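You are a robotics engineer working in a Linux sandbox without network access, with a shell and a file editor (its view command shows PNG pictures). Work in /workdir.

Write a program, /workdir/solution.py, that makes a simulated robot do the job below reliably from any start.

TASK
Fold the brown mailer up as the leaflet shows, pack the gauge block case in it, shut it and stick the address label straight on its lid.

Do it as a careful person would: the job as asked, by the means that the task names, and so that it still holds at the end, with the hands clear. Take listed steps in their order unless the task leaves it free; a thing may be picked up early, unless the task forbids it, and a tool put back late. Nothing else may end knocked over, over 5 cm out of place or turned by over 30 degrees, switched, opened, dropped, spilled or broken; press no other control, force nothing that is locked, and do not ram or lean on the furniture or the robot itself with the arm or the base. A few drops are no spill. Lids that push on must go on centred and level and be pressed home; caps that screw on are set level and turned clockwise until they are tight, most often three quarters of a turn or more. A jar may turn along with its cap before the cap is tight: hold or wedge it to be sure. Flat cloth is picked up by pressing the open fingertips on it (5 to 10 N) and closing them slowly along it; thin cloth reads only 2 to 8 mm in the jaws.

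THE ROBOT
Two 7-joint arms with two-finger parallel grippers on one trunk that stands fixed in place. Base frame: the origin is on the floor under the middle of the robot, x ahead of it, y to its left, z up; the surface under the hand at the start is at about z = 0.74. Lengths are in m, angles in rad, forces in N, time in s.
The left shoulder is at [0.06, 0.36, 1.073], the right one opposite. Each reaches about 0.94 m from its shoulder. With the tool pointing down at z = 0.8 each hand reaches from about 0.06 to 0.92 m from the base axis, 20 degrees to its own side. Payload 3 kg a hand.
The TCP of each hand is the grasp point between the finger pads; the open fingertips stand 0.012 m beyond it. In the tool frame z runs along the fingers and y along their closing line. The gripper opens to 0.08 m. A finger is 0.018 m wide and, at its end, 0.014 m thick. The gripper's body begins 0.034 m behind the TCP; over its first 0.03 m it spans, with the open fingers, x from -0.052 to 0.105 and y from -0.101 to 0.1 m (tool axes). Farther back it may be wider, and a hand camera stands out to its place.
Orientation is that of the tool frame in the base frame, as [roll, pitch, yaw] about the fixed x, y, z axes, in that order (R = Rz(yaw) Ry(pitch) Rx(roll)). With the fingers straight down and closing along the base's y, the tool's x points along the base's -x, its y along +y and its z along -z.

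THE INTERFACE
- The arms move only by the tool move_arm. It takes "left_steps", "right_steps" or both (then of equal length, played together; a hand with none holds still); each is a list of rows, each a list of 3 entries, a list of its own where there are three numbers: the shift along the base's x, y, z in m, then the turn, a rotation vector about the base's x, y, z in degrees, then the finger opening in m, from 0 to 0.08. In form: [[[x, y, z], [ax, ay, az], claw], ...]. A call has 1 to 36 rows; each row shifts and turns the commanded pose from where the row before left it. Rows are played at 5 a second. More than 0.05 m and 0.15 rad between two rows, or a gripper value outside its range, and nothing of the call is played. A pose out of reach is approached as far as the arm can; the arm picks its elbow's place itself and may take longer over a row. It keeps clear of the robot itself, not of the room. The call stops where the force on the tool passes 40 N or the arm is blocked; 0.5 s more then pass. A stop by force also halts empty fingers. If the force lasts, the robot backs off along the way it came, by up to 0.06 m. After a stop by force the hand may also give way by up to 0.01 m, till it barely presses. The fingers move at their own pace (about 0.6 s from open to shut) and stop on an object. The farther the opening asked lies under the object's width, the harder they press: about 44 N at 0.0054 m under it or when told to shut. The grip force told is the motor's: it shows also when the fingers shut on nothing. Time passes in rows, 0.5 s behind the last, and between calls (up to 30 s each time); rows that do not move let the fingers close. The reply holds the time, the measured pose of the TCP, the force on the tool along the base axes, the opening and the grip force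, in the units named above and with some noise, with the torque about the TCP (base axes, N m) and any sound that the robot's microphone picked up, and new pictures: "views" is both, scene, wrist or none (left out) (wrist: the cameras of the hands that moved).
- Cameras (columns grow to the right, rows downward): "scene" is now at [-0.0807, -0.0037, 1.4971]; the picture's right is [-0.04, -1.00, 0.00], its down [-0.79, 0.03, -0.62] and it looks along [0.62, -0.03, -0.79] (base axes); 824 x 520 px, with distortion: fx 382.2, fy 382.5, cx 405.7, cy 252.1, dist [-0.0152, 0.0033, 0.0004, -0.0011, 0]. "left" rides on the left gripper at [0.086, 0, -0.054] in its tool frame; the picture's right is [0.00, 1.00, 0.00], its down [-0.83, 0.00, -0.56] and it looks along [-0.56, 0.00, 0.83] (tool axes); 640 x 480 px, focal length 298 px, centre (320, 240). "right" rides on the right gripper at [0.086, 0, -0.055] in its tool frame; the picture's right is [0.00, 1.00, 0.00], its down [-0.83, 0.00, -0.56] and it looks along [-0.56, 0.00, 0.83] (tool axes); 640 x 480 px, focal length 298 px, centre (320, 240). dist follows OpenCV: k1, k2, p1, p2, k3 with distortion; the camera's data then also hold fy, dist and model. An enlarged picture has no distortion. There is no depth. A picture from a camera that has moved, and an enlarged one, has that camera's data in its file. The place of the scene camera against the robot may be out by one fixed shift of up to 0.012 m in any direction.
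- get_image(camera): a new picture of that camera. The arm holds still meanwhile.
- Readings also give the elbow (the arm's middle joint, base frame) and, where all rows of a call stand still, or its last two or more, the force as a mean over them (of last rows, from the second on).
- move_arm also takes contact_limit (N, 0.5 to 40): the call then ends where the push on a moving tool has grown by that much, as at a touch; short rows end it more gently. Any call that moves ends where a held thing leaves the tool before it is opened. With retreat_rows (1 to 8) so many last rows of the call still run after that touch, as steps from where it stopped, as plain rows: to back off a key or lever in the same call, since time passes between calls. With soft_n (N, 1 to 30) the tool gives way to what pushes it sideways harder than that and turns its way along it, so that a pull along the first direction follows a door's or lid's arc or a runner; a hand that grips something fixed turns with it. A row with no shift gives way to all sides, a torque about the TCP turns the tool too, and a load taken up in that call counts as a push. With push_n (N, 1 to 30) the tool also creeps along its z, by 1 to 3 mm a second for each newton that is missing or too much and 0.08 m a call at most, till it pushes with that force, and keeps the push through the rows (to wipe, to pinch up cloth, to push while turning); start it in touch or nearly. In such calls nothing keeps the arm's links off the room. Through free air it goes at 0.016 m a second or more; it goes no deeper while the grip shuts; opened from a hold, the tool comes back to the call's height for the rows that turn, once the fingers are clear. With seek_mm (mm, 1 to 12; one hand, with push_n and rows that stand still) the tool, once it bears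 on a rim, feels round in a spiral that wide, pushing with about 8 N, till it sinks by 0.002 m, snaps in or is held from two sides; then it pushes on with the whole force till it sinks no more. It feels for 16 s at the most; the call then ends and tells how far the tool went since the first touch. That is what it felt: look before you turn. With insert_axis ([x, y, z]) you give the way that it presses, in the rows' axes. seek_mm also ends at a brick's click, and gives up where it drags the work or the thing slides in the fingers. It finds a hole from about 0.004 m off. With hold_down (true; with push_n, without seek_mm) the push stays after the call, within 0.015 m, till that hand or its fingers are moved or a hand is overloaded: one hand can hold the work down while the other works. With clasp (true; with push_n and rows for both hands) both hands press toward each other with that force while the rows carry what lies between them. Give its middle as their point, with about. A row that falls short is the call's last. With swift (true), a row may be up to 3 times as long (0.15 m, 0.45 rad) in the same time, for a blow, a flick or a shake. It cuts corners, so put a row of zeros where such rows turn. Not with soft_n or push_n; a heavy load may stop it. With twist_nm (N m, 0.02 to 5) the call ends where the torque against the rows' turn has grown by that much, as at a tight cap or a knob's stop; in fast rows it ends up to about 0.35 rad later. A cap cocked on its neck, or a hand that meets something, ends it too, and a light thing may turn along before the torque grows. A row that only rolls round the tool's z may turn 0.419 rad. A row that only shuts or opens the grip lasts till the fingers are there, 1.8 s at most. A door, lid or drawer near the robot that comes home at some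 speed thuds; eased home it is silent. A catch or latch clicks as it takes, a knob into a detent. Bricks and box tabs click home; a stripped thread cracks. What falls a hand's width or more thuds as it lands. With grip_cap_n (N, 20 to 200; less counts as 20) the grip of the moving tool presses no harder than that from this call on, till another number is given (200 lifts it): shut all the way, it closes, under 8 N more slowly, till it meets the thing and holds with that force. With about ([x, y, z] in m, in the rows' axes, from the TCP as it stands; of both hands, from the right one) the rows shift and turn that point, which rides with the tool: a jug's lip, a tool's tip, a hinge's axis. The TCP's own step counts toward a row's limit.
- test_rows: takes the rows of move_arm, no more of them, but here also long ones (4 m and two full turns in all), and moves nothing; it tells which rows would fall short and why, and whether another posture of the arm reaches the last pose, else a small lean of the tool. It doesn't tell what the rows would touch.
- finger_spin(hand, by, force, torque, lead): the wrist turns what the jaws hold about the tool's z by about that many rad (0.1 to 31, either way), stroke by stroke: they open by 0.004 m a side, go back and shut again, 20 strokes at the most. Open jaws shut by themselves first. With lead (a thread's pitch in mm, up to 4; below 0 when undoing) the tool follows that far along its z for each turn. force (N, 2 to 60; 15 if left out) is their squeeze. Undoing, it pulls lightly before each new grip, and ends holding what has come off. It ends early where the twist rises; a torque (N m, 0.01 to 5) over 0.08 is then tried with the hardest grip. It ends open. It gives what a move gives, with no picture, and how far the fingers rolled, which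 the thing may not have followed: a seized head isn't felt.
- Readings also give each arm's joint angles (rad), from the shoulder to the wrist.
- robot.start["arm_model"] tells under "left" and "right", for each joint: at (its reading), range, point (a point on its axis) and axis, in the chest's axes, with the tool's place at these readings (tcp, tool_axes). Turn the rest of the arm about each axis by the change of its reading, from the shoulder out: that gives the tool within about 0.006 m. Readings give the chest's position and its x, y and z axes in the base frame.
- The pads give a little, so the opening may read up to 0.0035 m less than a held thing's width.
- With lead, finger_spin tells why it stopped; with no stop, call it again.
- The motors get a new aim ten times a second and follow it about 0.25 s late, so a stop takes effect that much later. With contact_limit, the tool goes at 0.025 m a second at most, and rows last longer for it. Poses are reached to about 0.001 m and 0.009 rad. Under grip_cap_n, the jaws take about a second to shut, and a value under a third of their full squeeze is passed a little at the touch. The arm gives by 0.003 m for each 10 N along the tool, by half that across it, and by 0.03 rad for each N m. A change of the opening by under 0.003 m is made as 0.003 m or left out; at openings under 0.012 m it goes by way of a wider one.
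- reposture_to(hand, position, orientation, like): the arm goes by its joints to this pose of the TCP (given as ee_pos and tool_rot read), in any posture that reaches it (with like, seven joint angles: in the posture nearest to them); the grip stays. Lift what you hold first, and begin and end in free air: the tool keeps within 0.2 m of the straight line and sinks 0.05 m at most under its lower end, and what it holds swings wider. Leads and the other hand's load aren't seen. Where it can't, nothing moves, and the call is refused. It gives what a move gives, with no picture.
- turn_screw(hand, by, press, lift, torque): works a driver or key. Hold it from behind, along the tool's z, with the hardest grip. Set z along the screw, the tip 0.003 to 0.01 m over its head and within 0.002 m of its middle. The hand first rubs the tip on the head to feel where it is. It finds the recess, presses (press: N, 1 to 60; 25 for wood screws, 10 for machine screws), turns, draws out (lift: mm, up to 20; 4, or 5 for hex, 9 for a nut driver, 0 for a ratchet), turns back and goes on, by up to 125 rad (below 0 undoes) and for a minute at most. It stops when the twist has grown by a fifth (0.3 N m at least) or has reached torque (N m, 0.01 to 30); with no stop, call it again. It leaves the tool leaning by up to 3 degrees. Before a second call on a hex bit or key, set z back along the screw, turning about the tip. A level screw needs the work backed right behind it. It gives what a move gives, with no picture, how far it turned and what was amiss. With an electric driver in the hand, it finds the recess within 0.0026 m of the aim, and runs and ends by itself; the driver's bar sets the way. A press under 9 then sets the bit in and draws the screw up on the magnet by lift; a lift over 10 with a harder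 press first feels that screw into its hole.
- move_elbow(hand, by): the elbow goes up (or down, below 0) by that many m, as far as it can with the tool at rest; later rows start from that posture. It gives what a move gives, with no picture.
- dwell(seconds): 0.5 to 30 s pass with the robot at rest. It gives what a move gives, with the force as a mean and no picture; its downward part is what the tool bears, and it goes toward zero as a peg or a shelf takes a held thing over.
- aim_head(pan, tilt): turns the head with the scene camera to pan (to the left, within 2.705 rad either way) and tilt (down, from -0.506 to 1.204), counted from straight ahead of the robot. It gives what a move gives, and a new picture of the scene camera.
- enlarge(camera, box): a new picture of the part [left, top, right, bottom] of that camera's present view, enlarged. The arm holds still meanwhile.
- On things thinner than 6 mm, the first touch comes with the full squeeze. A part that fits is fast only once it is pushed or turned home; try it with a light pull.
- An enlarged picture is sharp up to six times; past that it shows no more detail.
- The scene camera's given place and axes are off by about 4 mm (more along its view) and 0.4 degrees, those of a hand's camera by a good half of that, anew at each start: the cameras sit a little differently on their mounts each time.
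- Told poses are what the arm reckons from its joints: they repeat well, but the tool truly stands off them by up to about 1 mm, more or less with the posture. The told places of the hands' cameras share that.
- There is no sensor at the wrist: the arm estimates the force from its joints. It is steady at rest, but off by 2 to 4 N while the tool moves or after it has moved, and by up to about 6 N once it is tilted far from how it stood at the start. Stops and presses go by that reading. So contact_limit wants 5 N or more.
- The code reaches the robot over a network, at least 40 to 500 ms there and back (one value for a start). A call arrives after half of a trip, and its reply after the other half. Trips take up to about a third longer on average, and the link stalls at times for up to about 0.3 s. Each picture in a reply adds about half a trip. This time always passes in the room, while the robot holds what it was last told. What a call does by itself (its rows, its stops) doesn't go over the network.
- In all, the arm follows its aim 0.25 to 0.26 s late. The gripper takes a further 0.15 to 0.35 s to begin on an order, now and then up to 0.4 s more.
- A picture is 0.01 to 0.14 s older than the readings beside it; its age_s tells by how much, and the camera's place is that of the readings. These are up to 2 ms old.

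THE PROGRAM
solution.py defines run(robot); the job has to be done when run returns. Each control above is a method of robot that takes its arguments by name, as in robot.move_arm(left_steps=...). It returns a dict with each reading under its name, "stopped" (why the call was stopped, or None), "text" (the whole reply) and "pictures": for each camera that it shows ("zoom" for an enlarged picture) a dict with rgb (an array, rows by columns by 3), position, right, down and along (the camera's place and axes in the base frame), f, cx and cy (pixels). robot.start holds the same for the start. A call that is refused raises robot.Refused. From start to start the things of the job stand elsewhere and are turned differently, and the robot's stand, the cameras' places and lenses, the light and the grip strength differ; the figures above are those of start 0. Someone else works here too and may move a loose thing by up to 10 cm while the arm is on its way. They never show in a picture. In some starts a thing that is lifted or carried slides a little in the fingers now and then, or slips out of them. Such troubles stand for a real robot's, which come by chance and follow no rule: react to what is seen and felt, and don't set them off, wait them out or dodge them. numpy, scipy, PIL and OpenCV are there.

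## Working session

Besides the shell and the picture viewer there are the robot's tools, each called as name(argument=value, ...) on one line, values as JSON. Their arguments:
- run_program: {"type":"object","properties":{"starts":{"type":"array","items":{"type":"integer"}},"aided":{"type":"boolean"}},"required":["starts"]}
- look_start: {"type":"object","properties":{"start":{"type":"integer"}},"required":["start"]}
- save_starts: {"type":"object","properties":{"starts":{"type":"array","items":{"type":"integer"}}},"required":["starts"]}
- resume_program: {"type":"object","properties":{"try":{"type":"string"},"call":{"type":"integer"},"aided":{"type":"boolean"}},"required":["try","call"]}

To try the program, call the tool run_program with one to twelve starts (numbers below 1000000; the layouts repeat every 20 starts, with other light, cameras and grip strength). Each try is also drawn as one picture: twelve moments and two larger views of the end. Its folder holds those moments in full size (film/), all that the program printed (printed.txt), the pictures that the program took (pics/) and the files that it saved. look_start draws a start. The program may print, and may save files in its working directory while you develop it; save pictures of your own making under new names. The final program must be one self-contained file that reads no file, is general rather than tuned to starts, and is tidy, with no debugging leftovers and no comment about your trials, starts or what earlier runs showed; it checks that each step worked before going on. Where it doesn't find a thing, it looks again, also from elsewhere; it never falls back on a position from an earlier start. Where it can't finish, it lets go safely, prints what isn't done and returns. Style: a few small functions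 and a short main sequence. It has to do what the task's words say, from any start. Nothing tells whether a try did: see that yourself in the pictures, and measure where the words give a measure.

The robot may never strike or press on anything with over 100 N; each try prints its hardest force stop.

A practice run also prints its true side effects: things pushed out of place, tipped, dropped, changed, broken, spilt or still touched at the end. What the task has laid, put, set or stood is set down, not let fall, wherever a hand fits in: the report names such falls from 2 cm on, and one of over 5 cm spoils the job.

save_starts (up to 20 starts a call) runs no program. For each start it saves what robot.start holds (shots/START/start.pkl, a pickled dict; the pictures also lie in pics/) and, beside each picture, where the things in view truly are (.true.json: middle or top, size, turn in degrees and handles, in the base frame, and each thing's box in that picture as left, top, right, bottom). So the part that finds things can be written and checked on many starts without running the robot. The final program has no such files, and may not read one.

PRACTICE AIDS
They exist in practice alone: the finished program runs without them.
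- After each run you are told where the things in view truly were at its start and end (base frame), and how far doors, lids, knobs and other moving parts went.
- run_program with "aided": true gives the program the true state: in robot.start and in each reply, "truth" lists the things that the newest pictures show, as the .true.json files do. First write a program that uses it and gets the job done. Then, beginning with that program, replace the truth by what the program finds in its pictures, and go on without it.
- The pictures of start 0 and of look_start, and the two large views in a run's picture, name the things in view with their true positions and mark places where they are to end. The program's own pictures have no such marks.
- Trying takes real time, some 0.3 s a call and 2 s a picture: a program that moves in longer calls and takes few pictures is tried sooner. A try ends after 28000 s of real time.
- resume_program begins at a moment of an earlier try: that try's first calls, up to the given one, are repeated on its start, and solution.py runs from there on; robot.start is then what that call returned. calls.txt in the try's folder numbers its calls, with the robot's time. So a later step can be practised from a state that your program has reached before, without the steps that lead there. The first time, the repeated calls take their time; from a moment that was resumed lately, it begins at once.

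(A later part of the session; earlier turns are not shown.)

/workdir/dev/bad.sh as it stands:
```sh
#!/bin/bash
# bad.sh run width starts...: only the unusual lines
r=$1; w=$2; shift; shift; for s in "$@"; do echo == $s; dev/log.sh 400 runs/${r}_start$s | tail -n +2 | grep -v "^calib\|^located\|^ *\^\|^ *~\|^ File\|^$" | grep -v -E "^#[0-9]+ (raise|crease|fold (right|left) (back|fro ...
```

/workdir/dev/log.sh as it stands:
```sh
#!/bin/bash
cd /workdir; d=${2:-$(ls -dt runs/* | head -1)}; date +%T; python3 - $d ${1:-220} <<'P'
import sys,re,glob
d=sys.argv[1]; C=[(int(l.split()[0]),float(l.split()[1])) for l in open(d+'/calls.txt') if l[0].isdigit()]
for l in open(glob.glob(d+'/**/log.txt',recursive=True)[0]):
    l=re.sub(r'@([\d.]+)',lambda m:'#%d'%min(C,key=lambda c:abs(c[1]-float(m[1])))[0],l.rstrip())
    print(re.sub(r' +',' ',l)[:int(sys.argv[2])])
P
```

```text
truly, at the end (base frame, m): brown mailer middle [0.47, -0.059, 0.741], turned -91.0 degrees; address label middle [0.472, -0.082, 0.79], turned -90.0 degrees; square plug gauge middle [0.524, -0.357, 0.786], turned -90.0 degrees; small round plug gauge middle [0.58, -0.357, 0.786], turned -90.0 degrees; valve block middle [0.598, -0.512, 0.753], turned -90.0 degrees; triangle plug gauge middle [0.636, -0.357, 0.786], turned -90.0 degrees; gauge holder middle [0.608, -0.357, 0.748], turned -90.0 degrees; large round plug gauge middle [0.692, -0.357, 0.786], turned -90.0 degrees; brown mailer right wall top middle [0.469, -0.144, 0.791], turned to 80.3 degrees (shut 90.0, open 0.0); brown mailer right outer wall middle [0.469, -0.147, 0.766], turned to 89.5 degrees (shut 90.0, open 0.0); brown mailer right front ear middle [0.439, -0.144, 0.765], turned to 89.4 degrees (shut 90.0, open 0.0); brown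 mailer right inner wall middle [0.469, -0.14, 0.768], turned to 98.7 degrees (shut 90.0, open 0.0); brown mailer right lid wing middle [0.469, -0.134, 0.771], turned to 95.2 degrees (shut 90.0, open 0.0)
truly, parts that move: brown mailer right front ear turns from 90 (shut) to 0 (open) degrees: -0 at the start, -41.9 to 153.7 on the way, 89.4 at the end; brown mailer right wall top turns from 90 (shut) to 0 (open) degrees: 0 at the start, 0 to 80.8 on the way, 80.3 at the end; brown mailer right outer wall turns from 90 (shut) to 0 (open) degrees: -0 at the start, -0.1 to 90.5 on the way, 89.5 at the end; brown mailer right inner wall turns from 90 (shut) to 0 (open) degrees: 0 at the start, 0 to 108.7 on the way, 98.7 at the end; brown mailer front wall turns from 90 (shut) to 0 (open) degrees: 0 at the start, 0 to 150 on the way, 89.3 at the end; brown mailer right back ear turns from 90 (shut) to 0 (open) degrees: 0 at the start, -27.8 to 151.1 on the way, 89.4 at the end; brown mailer left outer wall turns from 90 (shut) to 0 (open) degrees: -0 at the start, -0 to 90.8 on the way, 89.5 at the end; brown mailer left front ear turns from 90 (shut) to 0 (open) degrees: -0 at the start, -41.9 to 154.7 on the way, 89.4 at the end

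start 118: the program ran to its end; ended at 1897 s after 998 calls; force stops 0; side effects: none; picture: runs/091_start118/film.png
truly, at the start (base frame, m): brown mailer middle [0.489, 0.065, 0.741], turned 126.0 degrees; gauge block case middle [0.59, -0.266, 0.752], turned -172.0 degrees; brown mailer inside top [0.486, 0.062, 0.743], turned 126.0 degrees; address label middle [0.541, 0.257, 0.815], turned -79.0 degrees; label feeder middle [0.583, 0.265, 0.777], turned -79.0 degrees; brown mailer right front ear middle [0.488, 0.196, 0.741], turned to -0.0 degrees (shut 90.0, open 0.0); brown mailer left inner wall middle [0.588, -0.071, 0.741], turned to 0.0 degrees (shut 90.0, open 0.0); brown mailer front wall middle [0.552, 0.11, 0.741], turned to 0.0 degrees (shut 90.0, open 0.0); brown mailer left wall top middle [0.572, -0.049, 0.741], turned to 0.0 degrees (shut 90.0, open 0.0); brown mailer left back ear middle [0.491, -0.067, 0.741], turned to 0.0 degrees (shut 90.0, open 0.0); brown mailer left outer wall middle [0.556, -0.027, 0.741], turned to -0.0 degrees (shut 90.0, open 0.0); brown mailer left lid wing middle [0.421, -0.102, 0.741], turned to 0.0 degrees (shut 90.0, open 0.0); brown mailer right outer wall middle [0.423, 0.156, 0.741], turned to 0.0 degrees (shut 90.0, open 0.0); small round plug gauge middle [0.53, -0.357, 0.786], turned -90.0 degrees; triangle plug gauge middle [0.586, -0.357, 0.786], turned -90.0 degrees; brown mailer left front ear middle [0.614, 0.022, 0.741], turned to -0.0 degrees (shut 90.0, open 0.0)
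truly, at the end (base frame, m): brown mailer middle [0.481, 0.047, 0.741], turned -88.0 degrees; address label middle [0.504, 0.028, 0.791], turned -87.0 degrees; square plug gauge middle [0.474, -0.357, 0.786], turned -90.0 degrees; small round plug gauge middle [0.53, -0.357, 0.786], turned -90.0 degrees; valve block middle [0.548, -0.512, 0.753], turned -90.0 degrees; triangle plug gauge middle [0.586, -0.357, 0.786], turned -90.0 degrees; gauge holder middle [0.558, -0.357, 0.748], turned -90.0 degrees; large round plug gauge middle [0.642, -0.357, 0.786], turned -90.0 degrees; label feeder middle [0.583, 0.265, 0.777], turned -79.0 degrees; brown mailer left wall top middle [0.478, 0.132, 0.791], turned to 85.8 degrees (shut 90.0, open 0.0); brown mailer left front ear middle [0.448, 0.131, 0.765], turned to 89.4 degrees (shut 90.0, open 0.0); brown mailer left outer wall middle [0.478, 0.136, 0.766], turned to 89.4 degrees (shut 90.0, open 0.0)
truly, parts that move: brown mailer right front ear turns from 90 (shut) to 0 (open) degrees: -0 at the start, -29.4 to 154.9 on the way, 89.4 at the end; brown mailer left inner wall turns from 90 (shut) to 0 (open) degrees: 0 at the start, 0 to 129.4 on the way, 93.3 at the end; brown mailer front wall turns from 90 (shut) to 0 (open) degrees: 0 at the start, 0 to 147.1 on the way, 89.4 at the end; brown mailer left wall top turns from 90 (shut) to 0 (open) degrees: 0 at the start, -0.6 to 87.8 on the way, 85.8 at the end; brown mailer left back ear turns from 90 (shut) to 0 (open) degrees: 0 at the start, -29.2 to 149.4 on the way, 89.4 at the end; brown mailer left outer wall turns from 90 (shut) to 0 (open) degrees: -0 at the start, -0 to 90.8 on the way, 89.4 at the end; brown mailer left lid wing turns from 90 (shut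) to 0 (open) degrees: 0 at the start, 0 to 159.3 on the way, 93.7 at the end; brown mailer right outer wall turns from 90 (shut) to 0 (open) degrees: 0 at the start, -0.6 to 90.2 on the way, 89.5 at the end

start 106: the program ran to its end; ended at 1765 s after 824 calls; force stops 1, the hardest at 40 N; side effects: none; picture: runs/091_start106/film.png
truly, at the start (base frame, m): brown mailer middle [0.375, -0.031, 0.741], turned -121.0 degrees; gauge block case middle [0.52, -0.304, 0.752], turned 168.0 degrees; brown mailer inside top [0.378, -0.033, 0.743], turned -121.0 degrees; address label middle [0.526, 0.205, 0.815], turned -95.0 degrees; label feeder middle [0.569, 0.201, 0.777], turned -95.0 degrees; brown mailer left inner wall middle [0.461, 0.113, 0.741], turned to 0.0 degrees (shut 90.0, open 0.0); brown mailer left wall top middle [0.447, 0.09, 0.741], turned to 0.0 degrees (shut 90.0, open 0.0); brown mailer left back ear middle [0.495, 0.023, 0.741], turned to 0.0 degrees (shut 90.0, open 0.0); brown mailer left outer wall middle [0.433, 0.066, 0.741], turned to -0.0 degrees (shut 90.0, open 0.0); large round plug gauge middle [0.542, -0.457, 0.786], turned -90.0 degrees; brown mailer left lid wing middle [0.555, -0.029, 0.741], turned to 0.0 degrees (shut 90.0, open 0.0); triangle plug gauge middle [0.486, -0.457, 0.786], turned -90.0 degrees; mailer leaflet middle [0.764, -0.028, 0.873], turned -88.0 degrees; brown mailer left front ear middle [0.365, 0.1, 0.741], turned to -0.0 degrees (shut 90.0, open 0.0); small round plug gauge middle [0.43, -0.457, 0.786], turned -90.0 degrees; brown mailer tuck flap middle [0.567, -0.146, 0.741], turned to -0.0 degrees (shut 90.0, open 0.0)
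truly, at the end (base frame, m): brown mailer middle [0.448, -0.026, 0.741], turned -66.0 degrees; address label middle [0.458, -0.044, 0.79], turned -66.0 degrees; small round plug gauge middle [0.43, -0.457, 0.786], turned -90.0 degrees; square plug gauge middle [0.374, -0.457, 0.786], turned -90.0 degrees; triangle plug gauge middle [0.486, -0.457, 0.786], turned -90.0 degrees; large round plug gauge middle [0.542, -0.457, 0.786], turned -90.0 degrees; gauge holder middle [0.458, -0.457, 0.748], turned -90.0 degrees; valve block middle [0.448, -0.612, 0.753], turned -90.0 degrees; label feeder middle [0.569, 0.201, 0.777], turned -95.0 degrees
truly, parts that move: brown mailer left inner wall turns from 90 (shut) to 0 (open) degrees: 0 at the start, 0 to 129.5 on the way, 100.3 at the end; brown mailer left wall top turns from 90 (shut) to 0 (open) degrees: 0 at the start, -0.7 to 80.5 on the way, 78.7 at the end; brown mailer left back ear turns from 90 (shut) to 0 (open) degrees: 0 at the start, -33.8 to 151.5 on the way, 89.4 at the end; brown mailer left outer wall turns from 90 (shut) to 0 (open) degrees: -0 at the start, -0 to 90.6 on the way, 89.5 at the end; brown mailer left lid wing turns from 90 (shut) to 0 (open) degrees: 0 at the start, 0 to 158.7 on the way, 92.4 at the end; brown mailer left front ear turns from 90 (shut) to 0 (open) degrees: -0 at the start, -37.4 to 153 on the way, 89.4 at the end; brown mailer tuck flap turns from 90 (shut) to 0 (open) degrees: -0 at the start, -0 to 112.6 on the way, 87.9 at the end; brown mailer right lid wing turns from 90 (shut) to 0 (open) degrees: 0 at the start, 0 to 157.2 on the way, 92.2 at the end

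start 110: the program ran to its end; ended at 1698 s after 1002 calls; force stops 4, the hardest at 43 N; side effects: none; picture: runs/091_start110/film.png
truly, at the start (base frame, m): brown mailer middle [0.404, 0.087, 0.741], turned -114.0 degrees; gauge block case middle [0.518, -0.189, 0.752], turned 150.0 degrees; brown mailer inside top [0.408, 0.086, 0.743], turned -114.0 degrees; address label middle [0.54, 0.242, 0.815], turned -74.0 degrees; label feeder middle [0.581, 0.254, 0.777], turned -74.0 degrees; mailer leaflet middle [0.82, -0.052, 0.873], turned -94.0 degrees; brown mailer left inner wall middle [0.472, 0.241, 0.741], turned to 0.0 degrees (shut 90.0, open 0.0); brown mailer right lid wing middle [0.507, -0.061, 0.741], turned to 0.0 degrees (shut 90.0, open 0.0); brown mailer tuck flap middle [0.61, -0.003, 0.741], turned to -0.0 degrees (shut 90.0, open 0.0); brown mailer left wall top middle [0.461, 0.216, 0.741], turned to 0.0 degrees (shut 90.0, open 0.0); brown mailer left back ear middle [0.517, 0.155, 0.741], turned to 0.0 degrees (shut 90.0, open 0.0); brown mailer left outer wall middle [0.45, 0.191, 0.741], turned to -0.0 degrees (shut 90.0, open 0.0); brown mailer left lid wing middle [0.583, 0.112, 0.741], turned to 0.0 degrees (shut 90.0, open 0.0); large round plug gauge middle [0.542, -0.357, 0.786], turned -90.0 degrees; brown mailer lid middle [0.544, 0.026, 0.741], turned to -0.0 degrees (shut 90.0, open 0.0); triangle plug gauge middle [0.486, -0.357, 0.786], turned -90.0 degrees
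truly, at the end (base frame, m): brown mailer middle [0.472, 0.012, 0.741], turned -77.0 degrees; address label middle [0.479, -0.007, 0.79], turned -77.0 degrees; small round plug gauge middle [0.43, -0.357, 0.786], turned -90.0 degrees; square plug gauge middle [0.374, -0.357, 0.786], turned -90.0 degrees; triangle plug gauge middle [0.486, -0.357, 0.786], turned -90.0 degrees; valve block middle [0.448, -0.512, 0.753], turned -90.0 degrees; large round plug gauge middle [0.542, -0.357, 0.786], turned -90.0 degrees; gauge holder middle [0.458, -0.357, 0.748], turned -90.0 degrees; label feeder middle [0.581, 0.254, 0.777], turned -74.0 degrees
truly, parts that move: brown mailer left inner wall turns from 90 (shut) to 0 (open) degrees: 0 at the start, 0 to 129.7 on the way, 95.2 at the end; brown mailer right lid wing turns from 90 (shut) to 0 (open) degrees: 0 at the start, 0 to 160.1 on the way, 88.7 at the end; brown mailer tuck flap turns from 90 (shut) to 0 (open) degrees: -0 at the start, -0 to 111.2 on the way, 87.9 at the end; brown mailer left wall top turns from 90 (shut) to 0 (open) degrees: 0 at the start, -0.6 to 88.1 on the way, 83.9 at the end; brown mailer left back ear turns from 90 (shut) to 0 (open) degrees: 0 at the start, -28.1 to 150.6 on the way, 89.4 at the end; brown mailer left outer wall turns from 90 (shut) to 0 (open) degrees: -0 at the start, -0 to 90.8 on the way, 89.4 at the end; brown mailer left lid wing turns from 90 (shut) to 0 (open) degrees: 0 at the start, 0 to 157.7 on the way, 88.7 at the end; brown mailer lid turns from 90 (shut) to 0 (open) degrees: -0 at the start, -2.1 to 91.5 on the way, 91.5 at the end

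start 101: the program ran to its end; ended at 1548 s after 766 calls; force stops 0; side effects: none; picture: runs/091_start101/film.png
truly, at the start (base frame, m): brown mailer middle [0.543, -0.071, 0.741], turned -87.0 degrees; gauge block case middle [0.679, -0.288, 0.752], turned -70.0 degrees; brown mailer inside top [0.547, -0.071, 0.743], turned -87.0 degrees; address label middle [0.659, 0.144, 0.815], turned -92.0 degrees; label feeder middle [0.702, 0.142, 0.777], turned -92.0 degrees; small round plug gauge middle [0.58, -0.457, 0.786], turned -90.0 degrees; square plug gauge middle [0.524, -0.457, 0.786], turned -90.0 degrees; triangle plug gauge middle [0.636, -0.457, 0.786], turned -90.0 degrees; large round plug gauge middle [0.692, -0.457, 0.786], turned -90.0 degrees; gauge holder middle [0.608, -0.457, 0.748], turned -90.0 degrees; brown mailer left lid wing middle [0.691, 0.033, 0.741], turned to 0.0 degrees (shut 90.0, open 0.0); brown mailer left back ear middle [0.612, 0.041, 0.741], turned to 0.0 degrees (shut 90.0, open 0.0); brown mailer left inner wall middle [0.533, 0.097, 0.741], turned to 0.0 degrees (shut 90.0, open 0.0); brown mailer left wall top middle [0.534, 0.07, 0.741], turned to 0.0 degrees (shut 90.0, open 0.0); brown mailer right inner wall middle [0.553, -0.239, 0.741], turned to 0.0 degrees (shut 90.0, open 0.0); brown mailer left outer wall middle [0.536, 0.042, 0.741], turned to -0.0 degrees (shut 90.0, open 0.0)
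truly, at the end (base frame, m): brown mailer middle [0.48, -0.021, 0.741], turned -72.0 degrees; address label middle [0.489, -0.04, 0.79], turned -71.0 degrees; square plug gauge middle [0.524, -0.457, 0.786], turned -90.0 degrees; small round plug gauge middle [0.58, -0.457, 0.786], turned -90.0 degrees; triangle plug gauge middle [0.636, -0.457, 0.786], turned -90.0 degrees; gauge holder middle [0.608, -0.457, 0.748], turned -90.0 degrees; valve block middle [0.598, -0.612, 0.753], turned -90.0 degrees; large round plug gauge middle [0.692, -0.457, 0.786], turned -90.0 degrees
truly, parts that move: brown mailer left lid wing turns from 90 (shut) to 0 (open) degrees: 0 at the start, 0 to 163.1 on the way, 88.7 at the end; brown mailer left back ear turns from 90 (shut) to 0 (open) degrees: 0 at the start, -27.8 to 149 on the way, 89.5 at the end; brown mailer left inner wall turns from 90 (shut) to 0 (open) degrees: 0 at the start, 0 to 131.6 on the way, 99.2 at the end; brown mailer left wall top turns from 90 (shut) to 0 (open) degrees: 0 at the start, -0.7 to 81.2 on the way, 79.9 at the end; brown mailer right inner wall turns from 90 (shut) to 0 (open) degrees: 0 at the start, 0 to 134.3 on the way, 95.1 at the end; brown mailer left outer wall turns from 90 (shut) to 0 (open) degrees: -0 at the start, -0 to 90.5 on the way, 89.5 at the end; brown mailer right wall top turns from 90 (shut) to 0 (open) degrees: 0 at the start, 0 to 85.9 on the way, 84 at the end; brown mailer right outer wall turns from 90 (shut) to 0 (open) degrees: -0 at the start, -0.1 to 90.6 on the way, 89.4 at the end

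start 103: the program ran to its end; ended at 1576 s after 793 calls; force stops 0; side effects: none; picture: runs/091_start103/film.png
truly, at the start (base frame, m): brown mailer middle [0.439, 0.055, 0.741], turned -91.0 degrees; gauge block case middle [0.638, -0.16, 0.752], turned 154.0 degrees; brown mailer inside top [0.443, 0.055, 0.743], turned -91.0 degrees; address label middle [0.587, 0.318, 0.815], turned -95.0 degrees; label feeder middle [0.629, 0.314, 0.777], turned -95.0 degrees; triangle plug gauge middle [0.536, -0.357, 0.786], turned -90.0 degrees; large round plug gauge middle [0.592, -0.357, 0.786], turned -90.0 degrees; small round plug gauge middle [0.48, -0.357, 0.786], turned -90.0 degrees; brown mailer right lid wing middle [0.591, -0.043, 0.741], turned to 0.0 degrees (shut 90.0, open 0.0); brown mailer right back ear middle [0.512, -0.054, 0.741], turned to 0.0 degrees (shut 90.0, open 0.0); brown mailer left back ear middle [0.516, 0.161, 0.741], turned to 0.0 degrees (shut 90.0, open 0.0); brown mailer left inner wall middle [0.442, 0.223, 0.741], turned to 0.0 degrees (shut 90.0, open 0.0); brown mailer right inner wall middle [0.436, -0.113, 0.741], turned to 0.0 degrees (shut 90.0, open 0.0); brown mailer left wall top middle [0.441, 0.196, 0.741], turned to 0.0 degrees (shut 90.0, open 0.0); brown mailer right wall top middle [0.436, -0.086, 0.741], turned to 0.0 degrees (shut 90.0, open 0.0); brown mailer left lid wing middle [0.594, 0.146, 0.741], turned to 0.0 degrees (shut 90.0, open 0.0)
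truly, at the end (base frame, m): brown mailer middle [0.43, 0.058, 0.741], turned -73.0 degrees; address label middle [0.439, 0.037, 0.79], turned -73.0 degrees; square plug gauge middle [0.424, -0.357, 0.786], turned -90.0 degrees; small round plug gauge middle [0.48, -0.357, 0.786], turned -90.0 degrees; valve block middle [0.498, -0.512, 0.753], turned -90.0 degrees; triangle plug gauge middle [0.536, -0.357, 0.786], turned -90.0 degrees; gauge holder middle [0.508, -0.357, 0.748], turned -90.0 degrees; large round plug gauge middle [0.592, -0.357, 0.786], turned -90.0 degrees; label feeder middle [0.629, 0.314, 0.777], turned -95.0 degrees; brown mailer left wall top middle [0.405, 0.14, 0.791], turned to 85.6 degrees (shut 90.0, open 0.0); brown mailer left outer wall middle [0.404, 0.143, 0.766], turned to 89.4 degrees (shut 90.0, open 0.0); brown mailer left inner wall middle [0.406, 0.136, 0.767], turned to 93.5 degrees (shut 90.0, open 0.0); brown mailer left lid wing middle [0.408, 0.131, 0.771], turned to 93.5 degrees (shut 90.0, open 0.0); brown mailer left front ear middle [0.377, 0.131, 0.765], turned to 89.4 degrees (shut 90.0, open 0.0)
truly, parts that move: brown mailer right lid wing turns from 90 (shut) to 0 (open) degrees: 0 at the start, 0 to 159.6 on the way, 94 at the end; brown mailer right back ear turns from 90 (shut) to 0 (open) degrees: 0 at the start, -26 to 149.3 on the way, 89.4 at the end; brown mailer left back ear turns from 90 (shut) to 0 (open) degrees: 0 at the start, -26 to 152 on the way, 89.4 at the end; brown mailer left inner wall turns from 90 (shut) to 0 (open) degrees: 0 at the start, 0 to 128.7 on the way, 93.5 at the end; brown mailer right inner wall turns from 90 (shut) to 0 (open) degrees: 0 at the start, 0 to 124 on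 the way, 92.2 at the end; brown mailer left wall top turns from 90 (shut) to 0 (open) degrees: 0 at the start, -0.7 to 87.8 on the way, 85.6 at the end; brown mailer right wall top turns from 90 (shut) to 0 (open) degrees: 0 at the start, 0 to 88.8 on the way, 86.9 at the end; brown mailer left lid wing turns from 90 (shut) to 0 (open) degrees: 0 at the start, 0 to 159.8 on the way, 93.5 at the end

start 109: the program ran to its end; ended at 1364 s after 743 calls; force stops 2, the hardest at 40 N; side effects: none; picture: runs/091_start109/film.png
truly, at the start (base frame, m): brown mailer middle [0.529, -0.085, 0.741], turned -100.0 degrees; gauge block case middle [0.665, -0.314, 0.752], turned -58.0 degrees; brown mailer inside top [0.533, -0.085, 0.743], turned -100.0 degrees; address label middle [0.628, 0.197, 0.815], turned -92.0 degrees; brown mailer right inner wall middle [0.499, -0.25, 0.741], turned to 0.0 degrees (shut 90.0, open 0.0); label feeder middle [0.671, 0.196, 0.777], turned -92.0 degrees; brown mailer right wall top middle [0.504, -0.223, 0.741], turned to 0.0 degrees (shut 90.0, open 0.0); brown mailer right front ear middle [0.435, -0.177, 0.741], turned to -0.0 degrees (shut 90.0, open 0.0); brown mailer right outer wall middle [0.509, -0.196, 0.741], turned to -0.0 degrees (shut 90.0, open 0.0); brown mailer left inner wall middle [0.56, 0.081, 0.741], turned to 0.0 degrees (shut 90.0, open 0.0); square plug gauge middle [0.524, -0.457, 0.786], turned -90.0 degrees; brown mailer left wall top middle [0.555, 0.054, 0.741], turned to 0.0 degrees (shut 90.0, open 0.0); brown mailer left outer wall middle [0.55, 0.027, 0.741], turned to -0.0 degrees (shut 90.0, open 0.0); brown mailer right back ear middle [0.584, -0.204, 0.741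], turned to 0.0 degrees (shut 90.0, open 0.0); small round plug gauge middle [0.58, -0.457, 0.786], turned -90.0 degrees; brown mailer left back ear middle [0.623, 0.008, 0.741], turned to 0.0 degrees (shut 90.0, open 0.0)
truly, at the end (base frame, m): brown mailer middle [0.485, -0.021, 0.741], turned -82.0 degrees; address label middle [0.49, -0.042, 0.79], turned -82.0 degrees; square plug gauge middle [0.524, -0.457, 0.786], turned -90.0 degrees; small round plug gauge middle [0.58, -0.457, 0.786], turned -90.0 degrees; triangle plug gauge middle [0.636, -0.457, 0.786], turned -90.0 degrees; gauge holder middle [0.608, -0.457, 0.748], turned -90.0 degrees; valve block middle [0.598, -0.612, 0.753], turned -90.0 degrees; large round plug gauge middle [0.692, -0.457, 0.786], turned -90.0 degrees
truly, parts that move: brown mailer right inner wall turns from 90 (shut) to 0 (open) degrees: 0 at the start, 0 to 107.5 on the way, 97.9 at the end; brown mailer right wall top turns from 90 (shut) to 0 (open) degrees: 0 at the start, 0 to 98.7 on the way, 81.2 at the end; brown mailer right front ear turns from 90 (shut) to 0 (open) degrees: -0 at the start, -42.5 to 152.7 on the way, 89.4 at the end; brown mailer right outer wall turns from 90 (shut) to 0 (open) degrees: -0 at the start, -0.1 to 90.4 on the way, 89.5 at the end; brown mailer left inner wall turns from 90 (shut) to 0 (open) degrees: 0 at the start, 0 to 130.6 on the way, 93.9 at the end; brown mailer left wall top turns from 90 (shut) to 0 (open) degrees: 0 at the start, -0.6 to 87.4 on the way, 85.2 at the end; brown mailer left outer wall turns from 90 (shut) to 0 (open) degrees: -0 at the start, -0.1 to 90.7 on the way, 89.4 at the end; brown mailer right back ear turns from 90 (shut) to 0 (open) degrees: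 0 at the start, -27.8 to 151 on the way, 89.4 at the end

start 112: the program ran to its end; ended at 1236 s after 702 calls; force stops 1, the hardest at 42 N; side effects: none; picture: runs/091_start112/film.png
truly, at the start (base frame, m): brown mailer middle [0.544, -0.041, 0.741], turned -113.0 degrees; gauge block case middle [0.662, -0.272, 0.752], turned 170.0 degrees; brown mailer inside top [0.548, -0.042, 0.743], turned -113.0 degrees; address label middle [0.707, 0.174, 0.815], turned -107.0 degrees; small round plug gauge middle [0.58, -0.407, 0.786], turned -90.0 degrees; triangle plug gauge middle [0.636, -0.407, 0.786], turned -90.0 degrees; square plug gauge middle [0.524, -0.407, 0.786], turned -90.0 degrees; large round plug gauge middle [0.692, -0.407, 0.786], turned -90.0 degrees; gauge holder middle [0.608, -0.407, 0.748], turned -90.0 degrees; brown mailer right lid wing middle [0.649, -0.187, 0.741], turned to 0.0 degrees (shut 90.0, open 0.0); brown mailer right back ear middle [0.572, -0.169, 0.741], turned to 0.0 degrees (shut 90.0, open 0.0); brown mailer right inner wall middle [0.479, -0.196, 0.741], turned to 0.0 degrees (shut 90.0, open 0.0); brown mailer right wall top middle [0.49, -0.171, 0.741], turned to 0.0 degrees (shut 90.0, open 0.0); brown mailer right outer wall middle [0.5, -0.145, 0.741], turned to -0.0 degrees (shut 90.0, open 0.0); brown mailer lid middle [0.685, -0.1, 0.741], turned to -0.0 degrees (shut 90.0, open 0.0); brown mailer tuck flap middle [0.751, -0.128, 0.741], turned to -0.0 degrees (shut 90.0, open 0.0)
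truly, at the end (base frame, m): brown mailer middle [0.51, -0.02, 0.741], turned -90.0 degrees; address label middle [0.511, -0.042, 0.79], turned -90.0 degrees; square plug gauge middle [0.524, -0.407, 0.786], turned -90.0 degrees; small round plug gauge middle [0.58, -0.407, 0.786], turned -90.0 degrees; triangle plug gauge middle [0.636, -0.407, 0.786], turned -90.0 degrees; valve block middle [0.598, -0.562, 0.753], turned -90.0 degrees; gauge holder middle [0.608, -0.407, 0.748], turned -90.0 degrees; large round plug gauge middle [0.692, -0.407, 0.786], turned -90.0 degrees
truly, parts that move: brown mailer right lid wing turns from 90 (shut) to 0 (open) degrees: 0 at the start, 0 to 160.1 on the way, 94.2 at the end; brown mailer right back ear turns from 90 (shut) to 0 (open) degrees: 0 at the start, -27.8 to 149.6 on the way, 89.4 at the end; brown mailer right inner wall turns from 90 (shut) to 0 (open) degrees: 0 at the start, 0 to 128.7 on the way, 92.2 at the end; brown mailer right wall top turns from 90 (shut) to 0 (open) degrees: 0 at the start, 0 to 88.7 on the way, 87 at the end; brown mailer right outer wall turns from 90 (shut) to 0 (open) degrees: -0 at the start, -0.1 to 90.6 on the way, 89.4 at the end; brown mailer lid turns from 90 (shut) to 0 (open) degrees: -0 at the start, -1.5 to 91.5 on the way, 91.5 at the end; brown mailer tuck flap turns from 90 (shut) to 0 (open) degrees: -0 at the start, -0.2 to 111.9 on the way, 87.9 at the end; brown mailer left inner wall turns from 90 (shut) to 0 (open) degrees: 0 at the start, 0 to 109 on the way, 98.1 at the end

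start 114: the program ran to its end; ended at 1809 s after 813 calls; force stops 1, the hardest at 41 N; side effects: none; picture: runs/091_start114/film.png
truly, at the start (base frame, m): brown mailer middle [0.388, -0.163, 0.741], turned -94.0 degrees; gauge block case middle [0.67, -0.329, 0.752], turned 71.0 degrees; brown mailer inside top [0.392, -0.163, 0.743], turned -94.0 degrees; address label middle [0.556, 0.138, 0.815], turned -88.0 degrees; triangle plug gauge middle [0.536, -0.507, 0.786], turned -90.0 degrees; small round plug gauge middle [0.48, -0.507, 0.786], turned -90.0 degrees; large round plug gauge middle [0.592, -0.507, 0.786], turned -90.0 degrees; square plug gauge middle [0.424, -0.507, 0.786], turned -90.0 degrees; gauge holder middle [0.508, -0.507, 0.748], turned -90.0 degrees; brown mailer right lid wing middle [0.534, -0.268, 0.741], turned to 0.0 degrees (shut 90.0, open 0.0); brown mailer left inner wall middle [0.4, 0.005, 0.741], turned to 0.0 degrees (shut 90.0, open 0.0); brown mailer right back ear middle [0.456, -0.276, 0.741], turned to 0.0 degrees (shut 90.0, open 0.0); brown mailer left wall top middle [0.398, -0.022, 0.741], turned to 0.0 degrees (shut 90.0, open 0.0); brown mailer left outer wall middle [0.396, -0.05, 0.741], turned to -0.0 degrees (shut 90.0, open 0.0); brown mailer right inner wall middle [0.376, -0.331, 0.741], turned to 0.0 degrees (shut 90.0, open 0.0); brown mailer left back ear middle [0.471, -0.061, 0.741], turned to 0.0 degrees (shut 90.0, open 0.0)
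truly, at the end (base frame, m): brown mailer middle [0.495, -0.092, 0.741], turned -78.0 degrees; gauge block case middle [0.506, -0.087, 0.755], turned 96.0 degrees; address label middle [0.556, 0.138, 0.815], turned -88.0 degrees; square plug gauge middle [0.424, -0.507, 0.786], turned -90.0 degrees; small round plug gauge middle [0.48, -0.507, 0.786], turned -90.0 degrees; triangle plug gauge middle [0.536, -0.507, 0.786], turned -90.0 degrees; gauge holder middle [0.508, -0.507, 0.748], turned -90.0 degrees; large round plug gauge middle [0.592, -0.507, 0.786], turned -90.0 degrees; valve block middle [0.498, -0.662, 0.753], turned -90.0 degrees; brown mailer right wall top middle [0.512, -0.176, 0.791], turned to 80.2 degrees (shut 90.0, open 0.0); brown mailer right lid wing middle [0.507, -0.167, 0.79], turned to 94.5 degrees (shut 90.0, open 0.0); brown mailer right outer wall middle [0.513, -0.179, 0.766], turned to 89.5 degrees (shut 90.0, open 0.0); brown mailer right inner wall middle [0.512, -0.172, 0.768], turned to 98.8 degrees (shut 90.0, open 0.0); brown mailer tuck flap middle [0.448, -0.103, 0.801], turned to 101.9 degrees (shut 90.0, open 0.0)
truly, parts that move: brown mailer right lid wing turns from 90 (shut) to 0 (open) degrees: 0 at the start, 0 to 159.8 on the way, 94.5 at the end; brown mailer left inner wall turns from 90 (shut) to 0 (open) degrees: 0 at the start, 0 to 129.8 on the way, 94.3 at the end; brown mailer right back ear turns from 90 (shut) to 0 (open) degrees: 0 at the start, -27.8 to 154.4 on the way, 89.4 at the end; brown mailer left wall top turns from 90 (shut) to 0 (open) degrees: 0 at the start, -0.7 to 87.2 on the way, 84.8 at the end; brown mailer left outer wall turns from 90 (shut) to 0 (open) degrees: -0 at the start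, -0 to 90.6 on the way, 89.4 at the end; brown mailer right inner wall turns from 90 (shut) to 0 (open) degrees: 0 at the start, 0 to 107.9 on the way, 98.8 at the end; brown mailer left back ear turns from 90 (shut) to 0 (open) degrees: 0 at the start, -27.8 to 151.7 on the way, 89.4 at the end; brown mailer right wall top turns from 90 (shut) to 0 (open) degrees: 0 at the start, 0 to 86.4 on the way, 80.2 at the end
```

```bash
cd /workdir; cat > dev/b.sh <<'E'
#!/bin/bash
# b.sh run starts...: digest
r=$1; shift; /workdir/dev/bad.sh $r ${W:-140} "$@" | grep -v "MOVED\|JUMP\|slide\|label on lid\|: moved\|fold tuck flap: L=\|^#[0-9]* fold .* wing: .LW=9[0-5] err \[[^]]*\] \(L.W9.-[0-9]* \)*F" | awk '{k=$0; gsub(/#[0-9]+/,"",k); if(k!=p) print; p=k}'
E
chmod +x dev/b.sh; dev/b.sh 091 111 114
```

```text
== 111
shift 0
 table left -2.00 [1.1 0 0.3]
#109 >> left hand out of reach, : row 2 (row 2: the arm would meet the robot's body; short by 0.007 m and 0.0 rad)
#111 >> left hand out of reach, : row 1 (row 1: the arm would meet the robot's body; short by 0.029 m and 0.0 rad)
#113 >> left hand out of reach, : row 1 (row 1: the arm would meet the robot's body; short by 0.009 m and 0.0 rad)
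#116 >> left hand out of reach, : row 1 (row 1: the arm would meet the robot's body; short by 0.026 m and 0.0 rad)
#120 >> left hand out of reach, : row 1 (row 1: the arm would meet the robot's body; short by 0.028 m and 0.0 rad)
 table left -2.00 [ 0.9 -0.7 0.6]
 table left -2.00 [0.2 0 2.5]
 table left -2.00 [0.2 0.2 2.1]
#598 >> stopped in row 3 (left hand): the held thing left the tool
#612 >> heard: click, click
#625 roll left wall: LOW=89 LWT=86 LIW=93 err [ 1.3 -1.1 0 ] F 26
#650 >> stopped in row 2 (right hand): force at 40 N
#652 >> stopped in row 15 (right hand): force at 40 N
#657 >> stopped in row 3 (right hand): force at 40 N
#662 >> stopped in row 4 (right hand): force at 40 N
#667 >> stopped in row 4 (right hand): force at 42 N
#685 roll right wall: ROW=90 RWT=70 RIW=107 err [ 1.6 -1.3 -0.2] F 38
 case [-1.7 10.7] [-2.1 9.2 15 ] -7.00
 case [-1.9 10.2] [-2.1 9.2 15 ] -7.00
#848 shut lid: L=13 TF=65 err [ 0.7 -1 0.1] F 23
 ease shut lid right 0.05 40
#864 >> stopped in row 3 (left hand): force at 42 N
PRINT shut the lid: stopped in row 3 (left hand): the force on the tool passed its limit at 42 N (the read
 at FW=91 BW=92 L=25 TF=87 LBE=90 LFE=89 LOW=89 LWT=86 LIW=94 LLW=92 RBE=89 RFE=92 ROW=54 RWT=50 RIW=74 RLW=94 [324 60 -88] [ 5.9 52.1 79.6]
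#885 shut lid: L=16 TF=66 err [ 0.8 -1.3 0.1] F 37
 ease shut lid right -0.22 37
#900 >> stopped in row 36 (left hand): force at 42 N
PRINT shut the lid: stopped in row 36 (left hand): the force on the tool passed its limit at 42 N (the rea
 at FW=91 BW=92 L=26 TF=85 LBE=90 LFE=89 LOW=89 LWT=86 LIW=94 LLW=92 RBE=89 RFE=91 ROW=55 RWT=51 RIW=74 RLW=93 [310 61 -91] [ 5.5 52.8 79.3]
#921 shut lid: L=17 TF=67 err [-0.3 -1.1 0 ] F 7
 ease shut lid right -0.21 38
#939 >> stopped in row 8 (left hand): force at 42 N
PRINT shut the lid: stopped in row 8 (left hand): the force on the tool passed its limit at 42 N (the read
 at shut_lid:1238 FW=91 BW=91 L=15 TF=69 LBE=90 LFE=89 LOW=89 LWT=86 LIW=94 LLW=92 RBE=87 RFE=90 ROW=55 RWT=50 RIW=70 RLW=92 [ 276 75 -112] 
#950 >> heard: thud
 low share [421.4 576.2 -92.1] 0.10 FW=95 BW=90 L=90 TF=78 LBE=89 LFE=89 LOW=91 LWT=85 LIW=95 LLW=91 RBE=92 RFE=93 ROW=56 RWT=71 RIW=91 RLW=
 low share [795.7 75.4 -83.5] 0.31 FW=90 BW=103 L=80 TF=99 LBE=89 LFE=89 LOW=139 LWT=85 LIW=95 LLW=91 RBE=92 RFE=95 ROW=61 RWT=85 RIW=91 RLW
 low share [795.6 76.5 -83.5] 0.31 FW=90 BW=103 L=79 TF=99 LBE=89 LFE=89 LOW=139 LWT=85 LIW=95 LLW=91 RBE=92 RFE=95 ROW=60 RWT=74 RIW=91 RLW
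 low share [797.9 76.5 -84.6] 0.27 FW=102 BW=108 L=101 TF=108 LBE=89 LFE=89 LOW=138 LWT=85 LIW=95 LLW=96 RBE=93 RFE=93 ROW=59 RWT=71 RIW=91 
PRINT find the mailer: the mailer is not to be seen in the shape it should have
 at FW=91 BW=90 L=11 TF=59 LBE=90 LFE=89 LOW=89 LWT=85 LIW=94 LLW=92 RBE=87 RFE=90 ROW=55 RWT=51 RIW=69 RLW=92 [150 40 -63] [-478.5 -272.7 3
 low share [795.5 78.2 -83.4] 0.25 FW=90 BW=91 L=92 TF=84 LBE=89 LFE=89 LOW=111 LWT=85 LIW=95 LLW=91 RBE=92 RFE=93 ROW=59 RWT=71 RIW=91 RLW=
 low share [795.5 76.4 -83.4] 0.32 FW=93 BW=103 L=83 TF=101 LBE=89 LFE=89 LOW=118 LWT=85 LIW=95 LLW=91 RBE=92 RFE=93 ROW=60 RWT=73 RIW=92 RL
 low share [795.3 76.1 -83.4] 0.27 FW=95 BW=102 L=87 TF=102 LBE=89 LFE=89 LOW=116 LWT=85 LIW=95 LLW=91 RBE=91 RFE=93 ROW=61 RWT=87 RIW=91 RL
 low share [795 77.7 -83.5] 0.27 FW=98 BW=102 L=86 TF=101 LBE=89 LFE=89 LOW=141 LWT=85 LIW=95 LLW=91 RBE=92 RFE=93 ROW=60 RWT=71 RIW=93 RLW=
PRINT find the mailer: the mailer is not to be seen in the shape it should have
 at FW=91 BW=90 L=11 TF=59 LBE=90 LFE=89 LOW=89 LWT=85 LIW=94 LLW=92 RBE=87 RFE=90 ROW=55 RWT=51 RIW=69 RLW=92 [150 40 -63] [-478.6 -272.5 3
GAVE UP shut the lid the mailer is not to be seen
END addre [-11.9 489.8 75 ] 1.00 0 gauge [ 8.2 20.5 -665 ] 1.00 90 L=11 TF=59 FW=91 BW=90
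== 114
shift -5
 table left -2.00 [2 1.3 0.3]
 ease fold right front ear left 0.19 13
 ease fold right front ear left 0.14 6
 ease fold left back ear left 0.26 13
 ease roll left wall left 0.23 12
#436 >> stopped in row 18 (left hand): the held thing left the tool
#439 >> stopped in row 4 (left hand): the held thing left the tool
#455 >> heard: click, click
#468 roll left wall: LOW=89 LWT=86 LIW=93 err [ 2.7 -1 -0.3] F 27
#519 >> stopped in row 1 (right hand): force at 41 N
#521 >> heard: click, click
#533 roll right wall: ROW=90 RWT=80 RIW=99 err [ 3 -1.8 -0.5] F 38
#587 fold left wing: LLW=96 err [ 3.2 -1.4 0.1] F 9
PRINT pack the case: the gauge block case seems to have been moved
 at pack_case:1514 take_case:1504 recognise:1896 FW=90 BW=90 LBE=89 LFE=89 LOW=89 LWT=85 LIW=94 LLW=96 RBE=89 RFE=90 ROW=90 RWT=80 RIW=99 RL
 case [-2.8 15.6] [-4.1 12.4 15 ] -6.00
 case [-2.9 15.7] [-4.1 12.4 15 ] -6.00
#726 shut lid: L=70 TF=102 err [ 2.5 -1.7 -0.5] F 24
#745 shut lid: L=70 TF=102 err [ 3.4 -1.7 0.1] F 25
#764 shut lid: L=70 TF=102 err [ 3.1 -1.1 0.2] F 23
#783 shut lid: L=71 TF=102 err [ 3 -1.2 -0.1] F 24
#802 shut lid: L=70 TF=102 err [ 2.6 -1.9 -0.2] F 25
GAVE UP shut the lid every try to shut the lid failed
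END addre [-212.3 107.5 75 ] -10.00 0 gauge [-2.6 11.8 15 ] -6.00 0 L=70 TF=102 FW=89 BW=92
```

```bash
cd /workdir && W=125 dev/b.sh 091 113 100 102 118 106 110 101 103 109 112 | grep -v "held thing left\| table left\|click, click"; grep -h "wing:" runs/091*/log.txt | sed 's/.*wing: //; s/ err.*//' | sort | uniq -c | tr '\n' ' '
```

```text
== 113
shift -5
#469 roll left wall: LOW=90 LWT=80 LIW=99 err [-0.4 1 0.2] F 25
#541 roll right wall: ROW=90 RWT=81 RIW=98 err [-0.3 1.1 0.3] F 29
 drag 0.25 True
 drag 0.56 True
 case [-2.6 12.8] [-3.8 9.9 15 ] -7.00
 case [-2.6 12.7] [-3.8 9.9 15 ] -7.00
#759 shut lid: L=70 TF=102 err [-0.8 0.6 -0.5] F 29
#778 shut lid: L=71 TF=102 err [-0.8 0.7 0.4] F 28
#797 shut lid: L=71 TF=102 err [-1.1 0.5 0.3] F 27
#816 shut lid: L=71 TF=102 err [-1.2 0.4 0.2] F 27
#835 shut lid: L=91 TF=88 err [-0.2 0.3 0.1] LLW94-8 F 10
 label left [ 3.5 2 40.7] -71.00 -71 52 w 0.40
END addre [22.2 2.9 50 ] 0.00 3 gauge [-2.8 7.3 15 ] -6.00 0 L=91 TF=88 FW=89 BW=91
#892 press label down: L=92 err [-0.7 0.3 -0.4] LLW93-9 F 15
END addre [22.2 2.9 50 ] 0.00 3 gauge [-1.8 7 15 ] -6.00 0 L=92 TF=88 FW=89 BW=91
== 100
shift -5
#470 roll left wall: LOW=89 LWT=86 LIW=93 err [0.6 0.9 0.4] F 27
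#513 roll right wall: ROW=89 RWT=85 RIW=94 err [0.3 0.9 0.3] F 25
 drag 0.25 True
 drag 0.55 False
 case [ 0.2 11.6] [-1.2 9.4 15 ] -7.00
 case [ 0.3 11.6] [-1.2 9.4 15 ] -7.00
#715 shut lid: L=91 TF=88 err [ 0.2 0.8 -0.4] F 10
 label left [-0.5 -1.8 38 ] -77.00 -76 52 w 0.30
END addre [19.6 0.3 50 ] 0.00 3 gauge [-1.2 7.5 15 ] -7.00 0 L=91 TF=88 FW=89 BW=91
#772 press label down: L=92 err [-0.1 0.6 -0.2] F 11
END addre [19.4 -0.7 50 ] 0.00 3 gauge [-0.5 6.3 15 ] -7.00 0 L=92 TF=88 FW=89 BW=91
== 102
shift 0
#452 roll left wall: LOW=89 LWT=83 LIW=96 err [-0.1 -0.6 0.1] F 29
#493 roll right wall: ROW=90 RWT=81 RIW=98 err [ 0.6 -0.5 0 ] F 13
 case [ 6 14.6] [ 4 9 15] -7.00
 case [ 0.5 13.6] [-2 9 15] -7.00
#677 shut lid: L=91 TF=88 err [-0.4 -1 0.4] TF88-13 F 10
 label left [-3.1 -2.3 42.3] -91.00 -91 52 w 0.40
END addre [23 2.4 50 ] 1.00 3 gauge [-4.2 10.9 15 ] -6.00 0 L=91 TF=88 FW=89 BW=91
#734 press label down: L=92 err [-0.3 0 0.3] TF88-11 F 11
END addre [23 2.4 50 ] 1.00 3 gauge [-4.2 10.9 15 ] -6.00 0 L=92 TF=88 FW=89 BW=91
== 118
shift 0
 table right -2.00 [-0.3 1.5 1.4]
 table right -2.00 [0.1 0.9 0.1]
#596 roll left wall: LOW=89 LWT=86 LIW=93 err [-0.8 0.7 0.4] F 27
#658 roll right wall: ROW=90 RWT=80 RIW=99 err [-1.6 0.2 0.5] F 15
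 drag 0.28 True
 at pack_case:1519 FW=90 BW=90 LBE=89 LFE=89 LOW=89 LWT=86 LIW=93 LLW=94 RBE=89 RFE=89 ROW=90 RWT=80 RIW=99 RLW=93 [483 43 -8
 case [ 3.8 14.3] [ 4.4 10.9 15 ] -8.00
 case [ 3.6 14.2] [ 4.4 10.9 15 ] -8.00
#849 shut lid: L=91 TF=88 err [-1.6 0.4 -0.1] F 9
 label left [-1.8 -2.3 44.3] -88.00 272 52 w 0.30
END addre [19.8 21.3 51 ] 1.00 3 gauge [ 3.3 8.9 15 ] -7.00 0 L=91 TF=88 FW=89 BW=91
#906 press label down: L=92 err [-1.5 -0.7 -0.3] 0.64 F 11
END addre [20.8 22.3 51 ] 1.00 3 gauge [ 4.3 8.9 15 ] -7.00 0 L=92 TF=88 FW=89 BW=91
#926 press label down: L=92 err [-1.3 0.5 -0.2] 0.69 F 12
END addre [19.8 22.3 51 ] 1.00 3 gauge [ 4.3 8.9 15 ] -7.00 0 L=92 TF=88 FW=89 BW=91
#946 press label down: L=92 err [-1.2 -0.2 -0.2] 0.67 F 10
END addre [19.8 22.3 51 ] 1.00 3 gauge [ 4.3 8.9 15 ] -7.00 0 L=92 TF=88 FW=89 BW=91
#966 press label down: L=92 err [-1.2 -0.2 -0.3] 0.68 F 11
END addre [19.8 22.3 51 ] 1.00 3 gauge [ 4.3 8.9 15 ] -7.00 0 L=92 TF=88 FW=89 BW=91
#986 press label down: L=92 err [-1.9 -0.9 -0.2] 0.67 F 9
END addre [19.8 22.3 51 ] 1.00 3 gauge [ 5.3 7.8 15 ] -7.00 0 L=92 TF=88 FW=89 BW=91
GAVE UP press the label down every try to press the label down failed
END addre [19.8 22.3 51 ] 1.00 3 gauge [ 5.3 7.8 15 ] -7.00 0 L=92 TF=88 FW=89 BW=91
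== 106
shift 8
#57 >> stopped in row 8 (right hand): force at 40 N
PRINT raise the front wall: stopped in row 8 (right hand): the force on the tool passed its limit at 40 N
 at raise_front:1052 prepare:909 make_room:1398 [ 373 -35 -110] [-125.5 -91.5 12.9] [ 1.2 -1.8 1.6] [ 59 220.6 12.3] [-1.4 -1
 confirm fold left back ear 0.67
#503 roll left wall: LOW=90 LWT=80 LIW=99 err [-0.2 -0.2 -0.1] F 26
#571 roll right wall: ROW=89 RWT=87 RIW=92 err [-1 -0.9 -0.2] F 23
 case [11.1 14.7] [ 8.4 11.6 15 ] -5.00
 case [-2.9 15.1] [-3.6 11.5 15 ] -5.00
#755 shut lid: L=91 TF=88 err [-0.4 -0.6 -0.3] F 10
 label left [ 1.4 1.6 43.3] -66.00 -66 51 w 0.30
END addre [19.6 2.2 51 ] 0.00 0 gauge [-5.5 12.3 15 ] -5.00 0 L=91 TF=88 FW=89 BW=91
#812 press label down: L=92 err [-0.7 -0.6 0.1] LOW90+7 F 12
END addre [20.5 1.8 50 ] 0.00 0 gauge [-4.6 11.9 15 ] -5.00 0 L=92 TF=88 FW=89 BW=91
== 110
shift 8
#492 roll left wall: LOW=89 LWT=87 LIW=92 err [0.3 0.6 0.2] F 24
#550 >> stopped in row 1 (right hand): force at 42 N
#565 >> stopped in row 2 (right hand): force at 43 N
#571 >> stopped in row 3 (right hand): force at 42 N
#577 >> stopped in row 3 (right hand): force at 43 N
#590 roll right wall: ROW=90 RWT=81 RIW=98 err [ 0.9 0.7 -0.6] F 39
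 case [ 8.1 13.8] [ 5.8 10.1 15 ] -4.00
 case [-4.5 13.7] [-5.3 10 15 ] -4.00
 case [-4.5 13.8] [-5.3 10 15 ] -4.00
 case [ 4.8 14.6] [ 4.2 10.2 15 ] -4.00
 case [ 4.8 14.2] [ 4.2 10.2 15 ] -4.00
 case [-5.7 14 ] [-6.3 10.3 15 ] -4.00
 case [-5.2 12.8] [-6.3 10.3 15 ] -4.00
 case [ 1.2 13 ] [ 0.7 9.2 15 ] -4.00
#933 shut lid: L=91 TF=88 err [-0.3 0.6 -0.6] F 10
 label left [-1.3 -2.6 41.3] -77.00 -77 52 w 0.30
END addre [19.1 2.8 50 ] 0.00 3 gauge [-0.7 10.4 15 ] -3.00 0 L=92 TF=88 FW=89 BW=91
#990 press label down: L=92 err [ 0.5 -0.2 -0.1] F 11
END addre [20.1 2.5 50 ] 0.00 3 gauge [ 1.3 10 15 ] -3.00 0 L=92 TF=88 FW=89 BW=91
== 101
shift 8
#446 roll left wall: LOW=90 LWT=81 LIW=98 err [-0.8 -0 -0.1] F 23
#511 roll right wall: ROW=89 RWT=84 RIW=95 err [-0.7 0.3 -0.1] F 22
#565 fold left wing: LLW=96 err [-0.6 0.5 0 ] F 7
 case [12.9 11.7] [ 9.4 9.6 15 ] -5.00
 case [-2.9 11.1] [-3.5 8.5 15 ] -5.00
#697 shut lid: L=91 TF=88 err [-1.3 0.9 0.3] F 7
 label left [-2.5 -1.3 43.5] -71.00 -71 52 w 0.30
END addre [21.2 3.6 50 ] 1.00 3 gauge [-3.2 9.5 15 ] -3.00 0 L=91 TF=88 FW=89 BW=91
#754 press label down: L=92 err [-1.4 0.7 0.3] F 14
END addre [20.9 2.7 50 ] 1.00 3 gauge [-3.5 8.5 15 ] -3.00 0 L=92 TF=88 FW=89 BW=91
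== 103
shift -5
#445 roll left wall: LOW=89 LWT=86 LIW=93 err [-0.7 0.3 -0.2] F 28
#488 roll right wall: ROW=89 RWT=87 RIW=92 err [-0.3 -0.3 -0.4] F 23
 at pack_case:1519 FW=90 BW=90 LBE=89 LFE=89 LOW=89 LWT=86 LIW=93 LLW=94 RBE=89 RFE=89 ROW=89 RWT=87 RIW=92 RLW=94 [430 60 -7
 case [-2.5 12.4] [-3.4 9.4 15 ] -6.00
 case [-2.4 12.5] [-3.4 9.4 15 ] -6.00
#686 shut lid: L=71 TF=102 err [-0.8 -0.2 0 ] LLW94-7 F 32
#705 shut lid: L=71 TF=102 err [-0.7 0 -0.3] LLW94-7 F 29
#724 shut lid: L=92 TF=88 err [-0.8 -0.2 0.5] LLW94-9 F 8
 label left [-3.9 -2 42.1] -72.00 -72 52 w 0.40
END addre [22.4 1.5 50 ] 0.00 3 gauge [-4.4 9.7 15 ] -6.00 0 L=91 TF=88 FW=89 BW=91
#781 press label down: L=92 err [-0.6 0.7 -0.1] LLW94-9 ROW89+8 F 9
END addre [22.7 2.5 50 ] 0.00 3 gauge [-3.4 9.4 15 ] -6.00 0 L=92 TF=88 FW=89 BW=91
== 109
shift -5
#421 roll left wall: LOW=89 LWT=86 LIW=93 err [-0.6 -0.2 -0.6] F 29
#474 >> stopped in row 5 (right hand): force at 40 N
#495 roll right wall: ROW=90 RWT=81 RIW=98 err [-0.5 -0.4 -0.3] F 39
#522 fold right wing: RLW=96 err [ 0.1 -0.8 -0.2] F 8
 drag 0.29 True
 confirm pack case 0.69
 case [-0.1 14 ] [-0.3 10 15 ] -4.00
 case [-0.2 14 ] [-0.3 10 15 ] -4.00
#674 shut lid: L=91 TF=88 err [-1.2 0.1 -0.1] TF88-7 F 13
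 label left [-1.5 -2.5 42.2] -80.00 -80 52 w 0.30
END addre [21.6 3 50 ] 0.00 3 gauge [-0.2 13.2 15 ] -2.00 0 L=91 TF=88 FW=89 BW=91
#731 press label down: L=92 err [-1.1 -1.1 0.4] LLW94-10 F 15
END addre [21.5 2 50 ] 0.00 3 gauge [ 0.7 12 15 ] -2.00 0 L=92 TF=88 FW=89 BW=91
== 112
shift 8
#389 >> stopped in row 3 (left hand): force at 42 N
#403 roll left wall: LOW=90 LWT=81 LIW=98 err [-0.9 1.4 0.1] F 38
#473 roll right wall: ROW=89 RWT=87 RIW=92 err [-1.3 0.7 -0.1] F 24
 case [ 9.9 13.6] [ 9.2 8.8 15 ] -6.00
 case [-1.3 11.8] [-0.8 9 15 ] -6.00
#633 shut lid: L=91 TF=88 err [-1.9 1.4 0 ] TF88-14 F 8
 label left [-3.1 -2.1 43.7] -89.00 -89 52 w 0.40
END addre [21 1 50] 0.00 3 gauge [-3 9 15] -5.00 0 L=92 TF=88 FW=89 BW=91
#690 press label down: L=92 err [-1.7 0.1 -0.3] TF88-10 F 10
END addre [22 1 50] 0.00 3 gauge [-1 8 15] -5.00 0 L=92 TF=88 FW=89 BW=91
      2 LLW=93       6 LLW=94       2 LLW=95       2 LLW=96       4 RLW=93       5 RLW=94       2 RLW=95       1 RLW=96 
```

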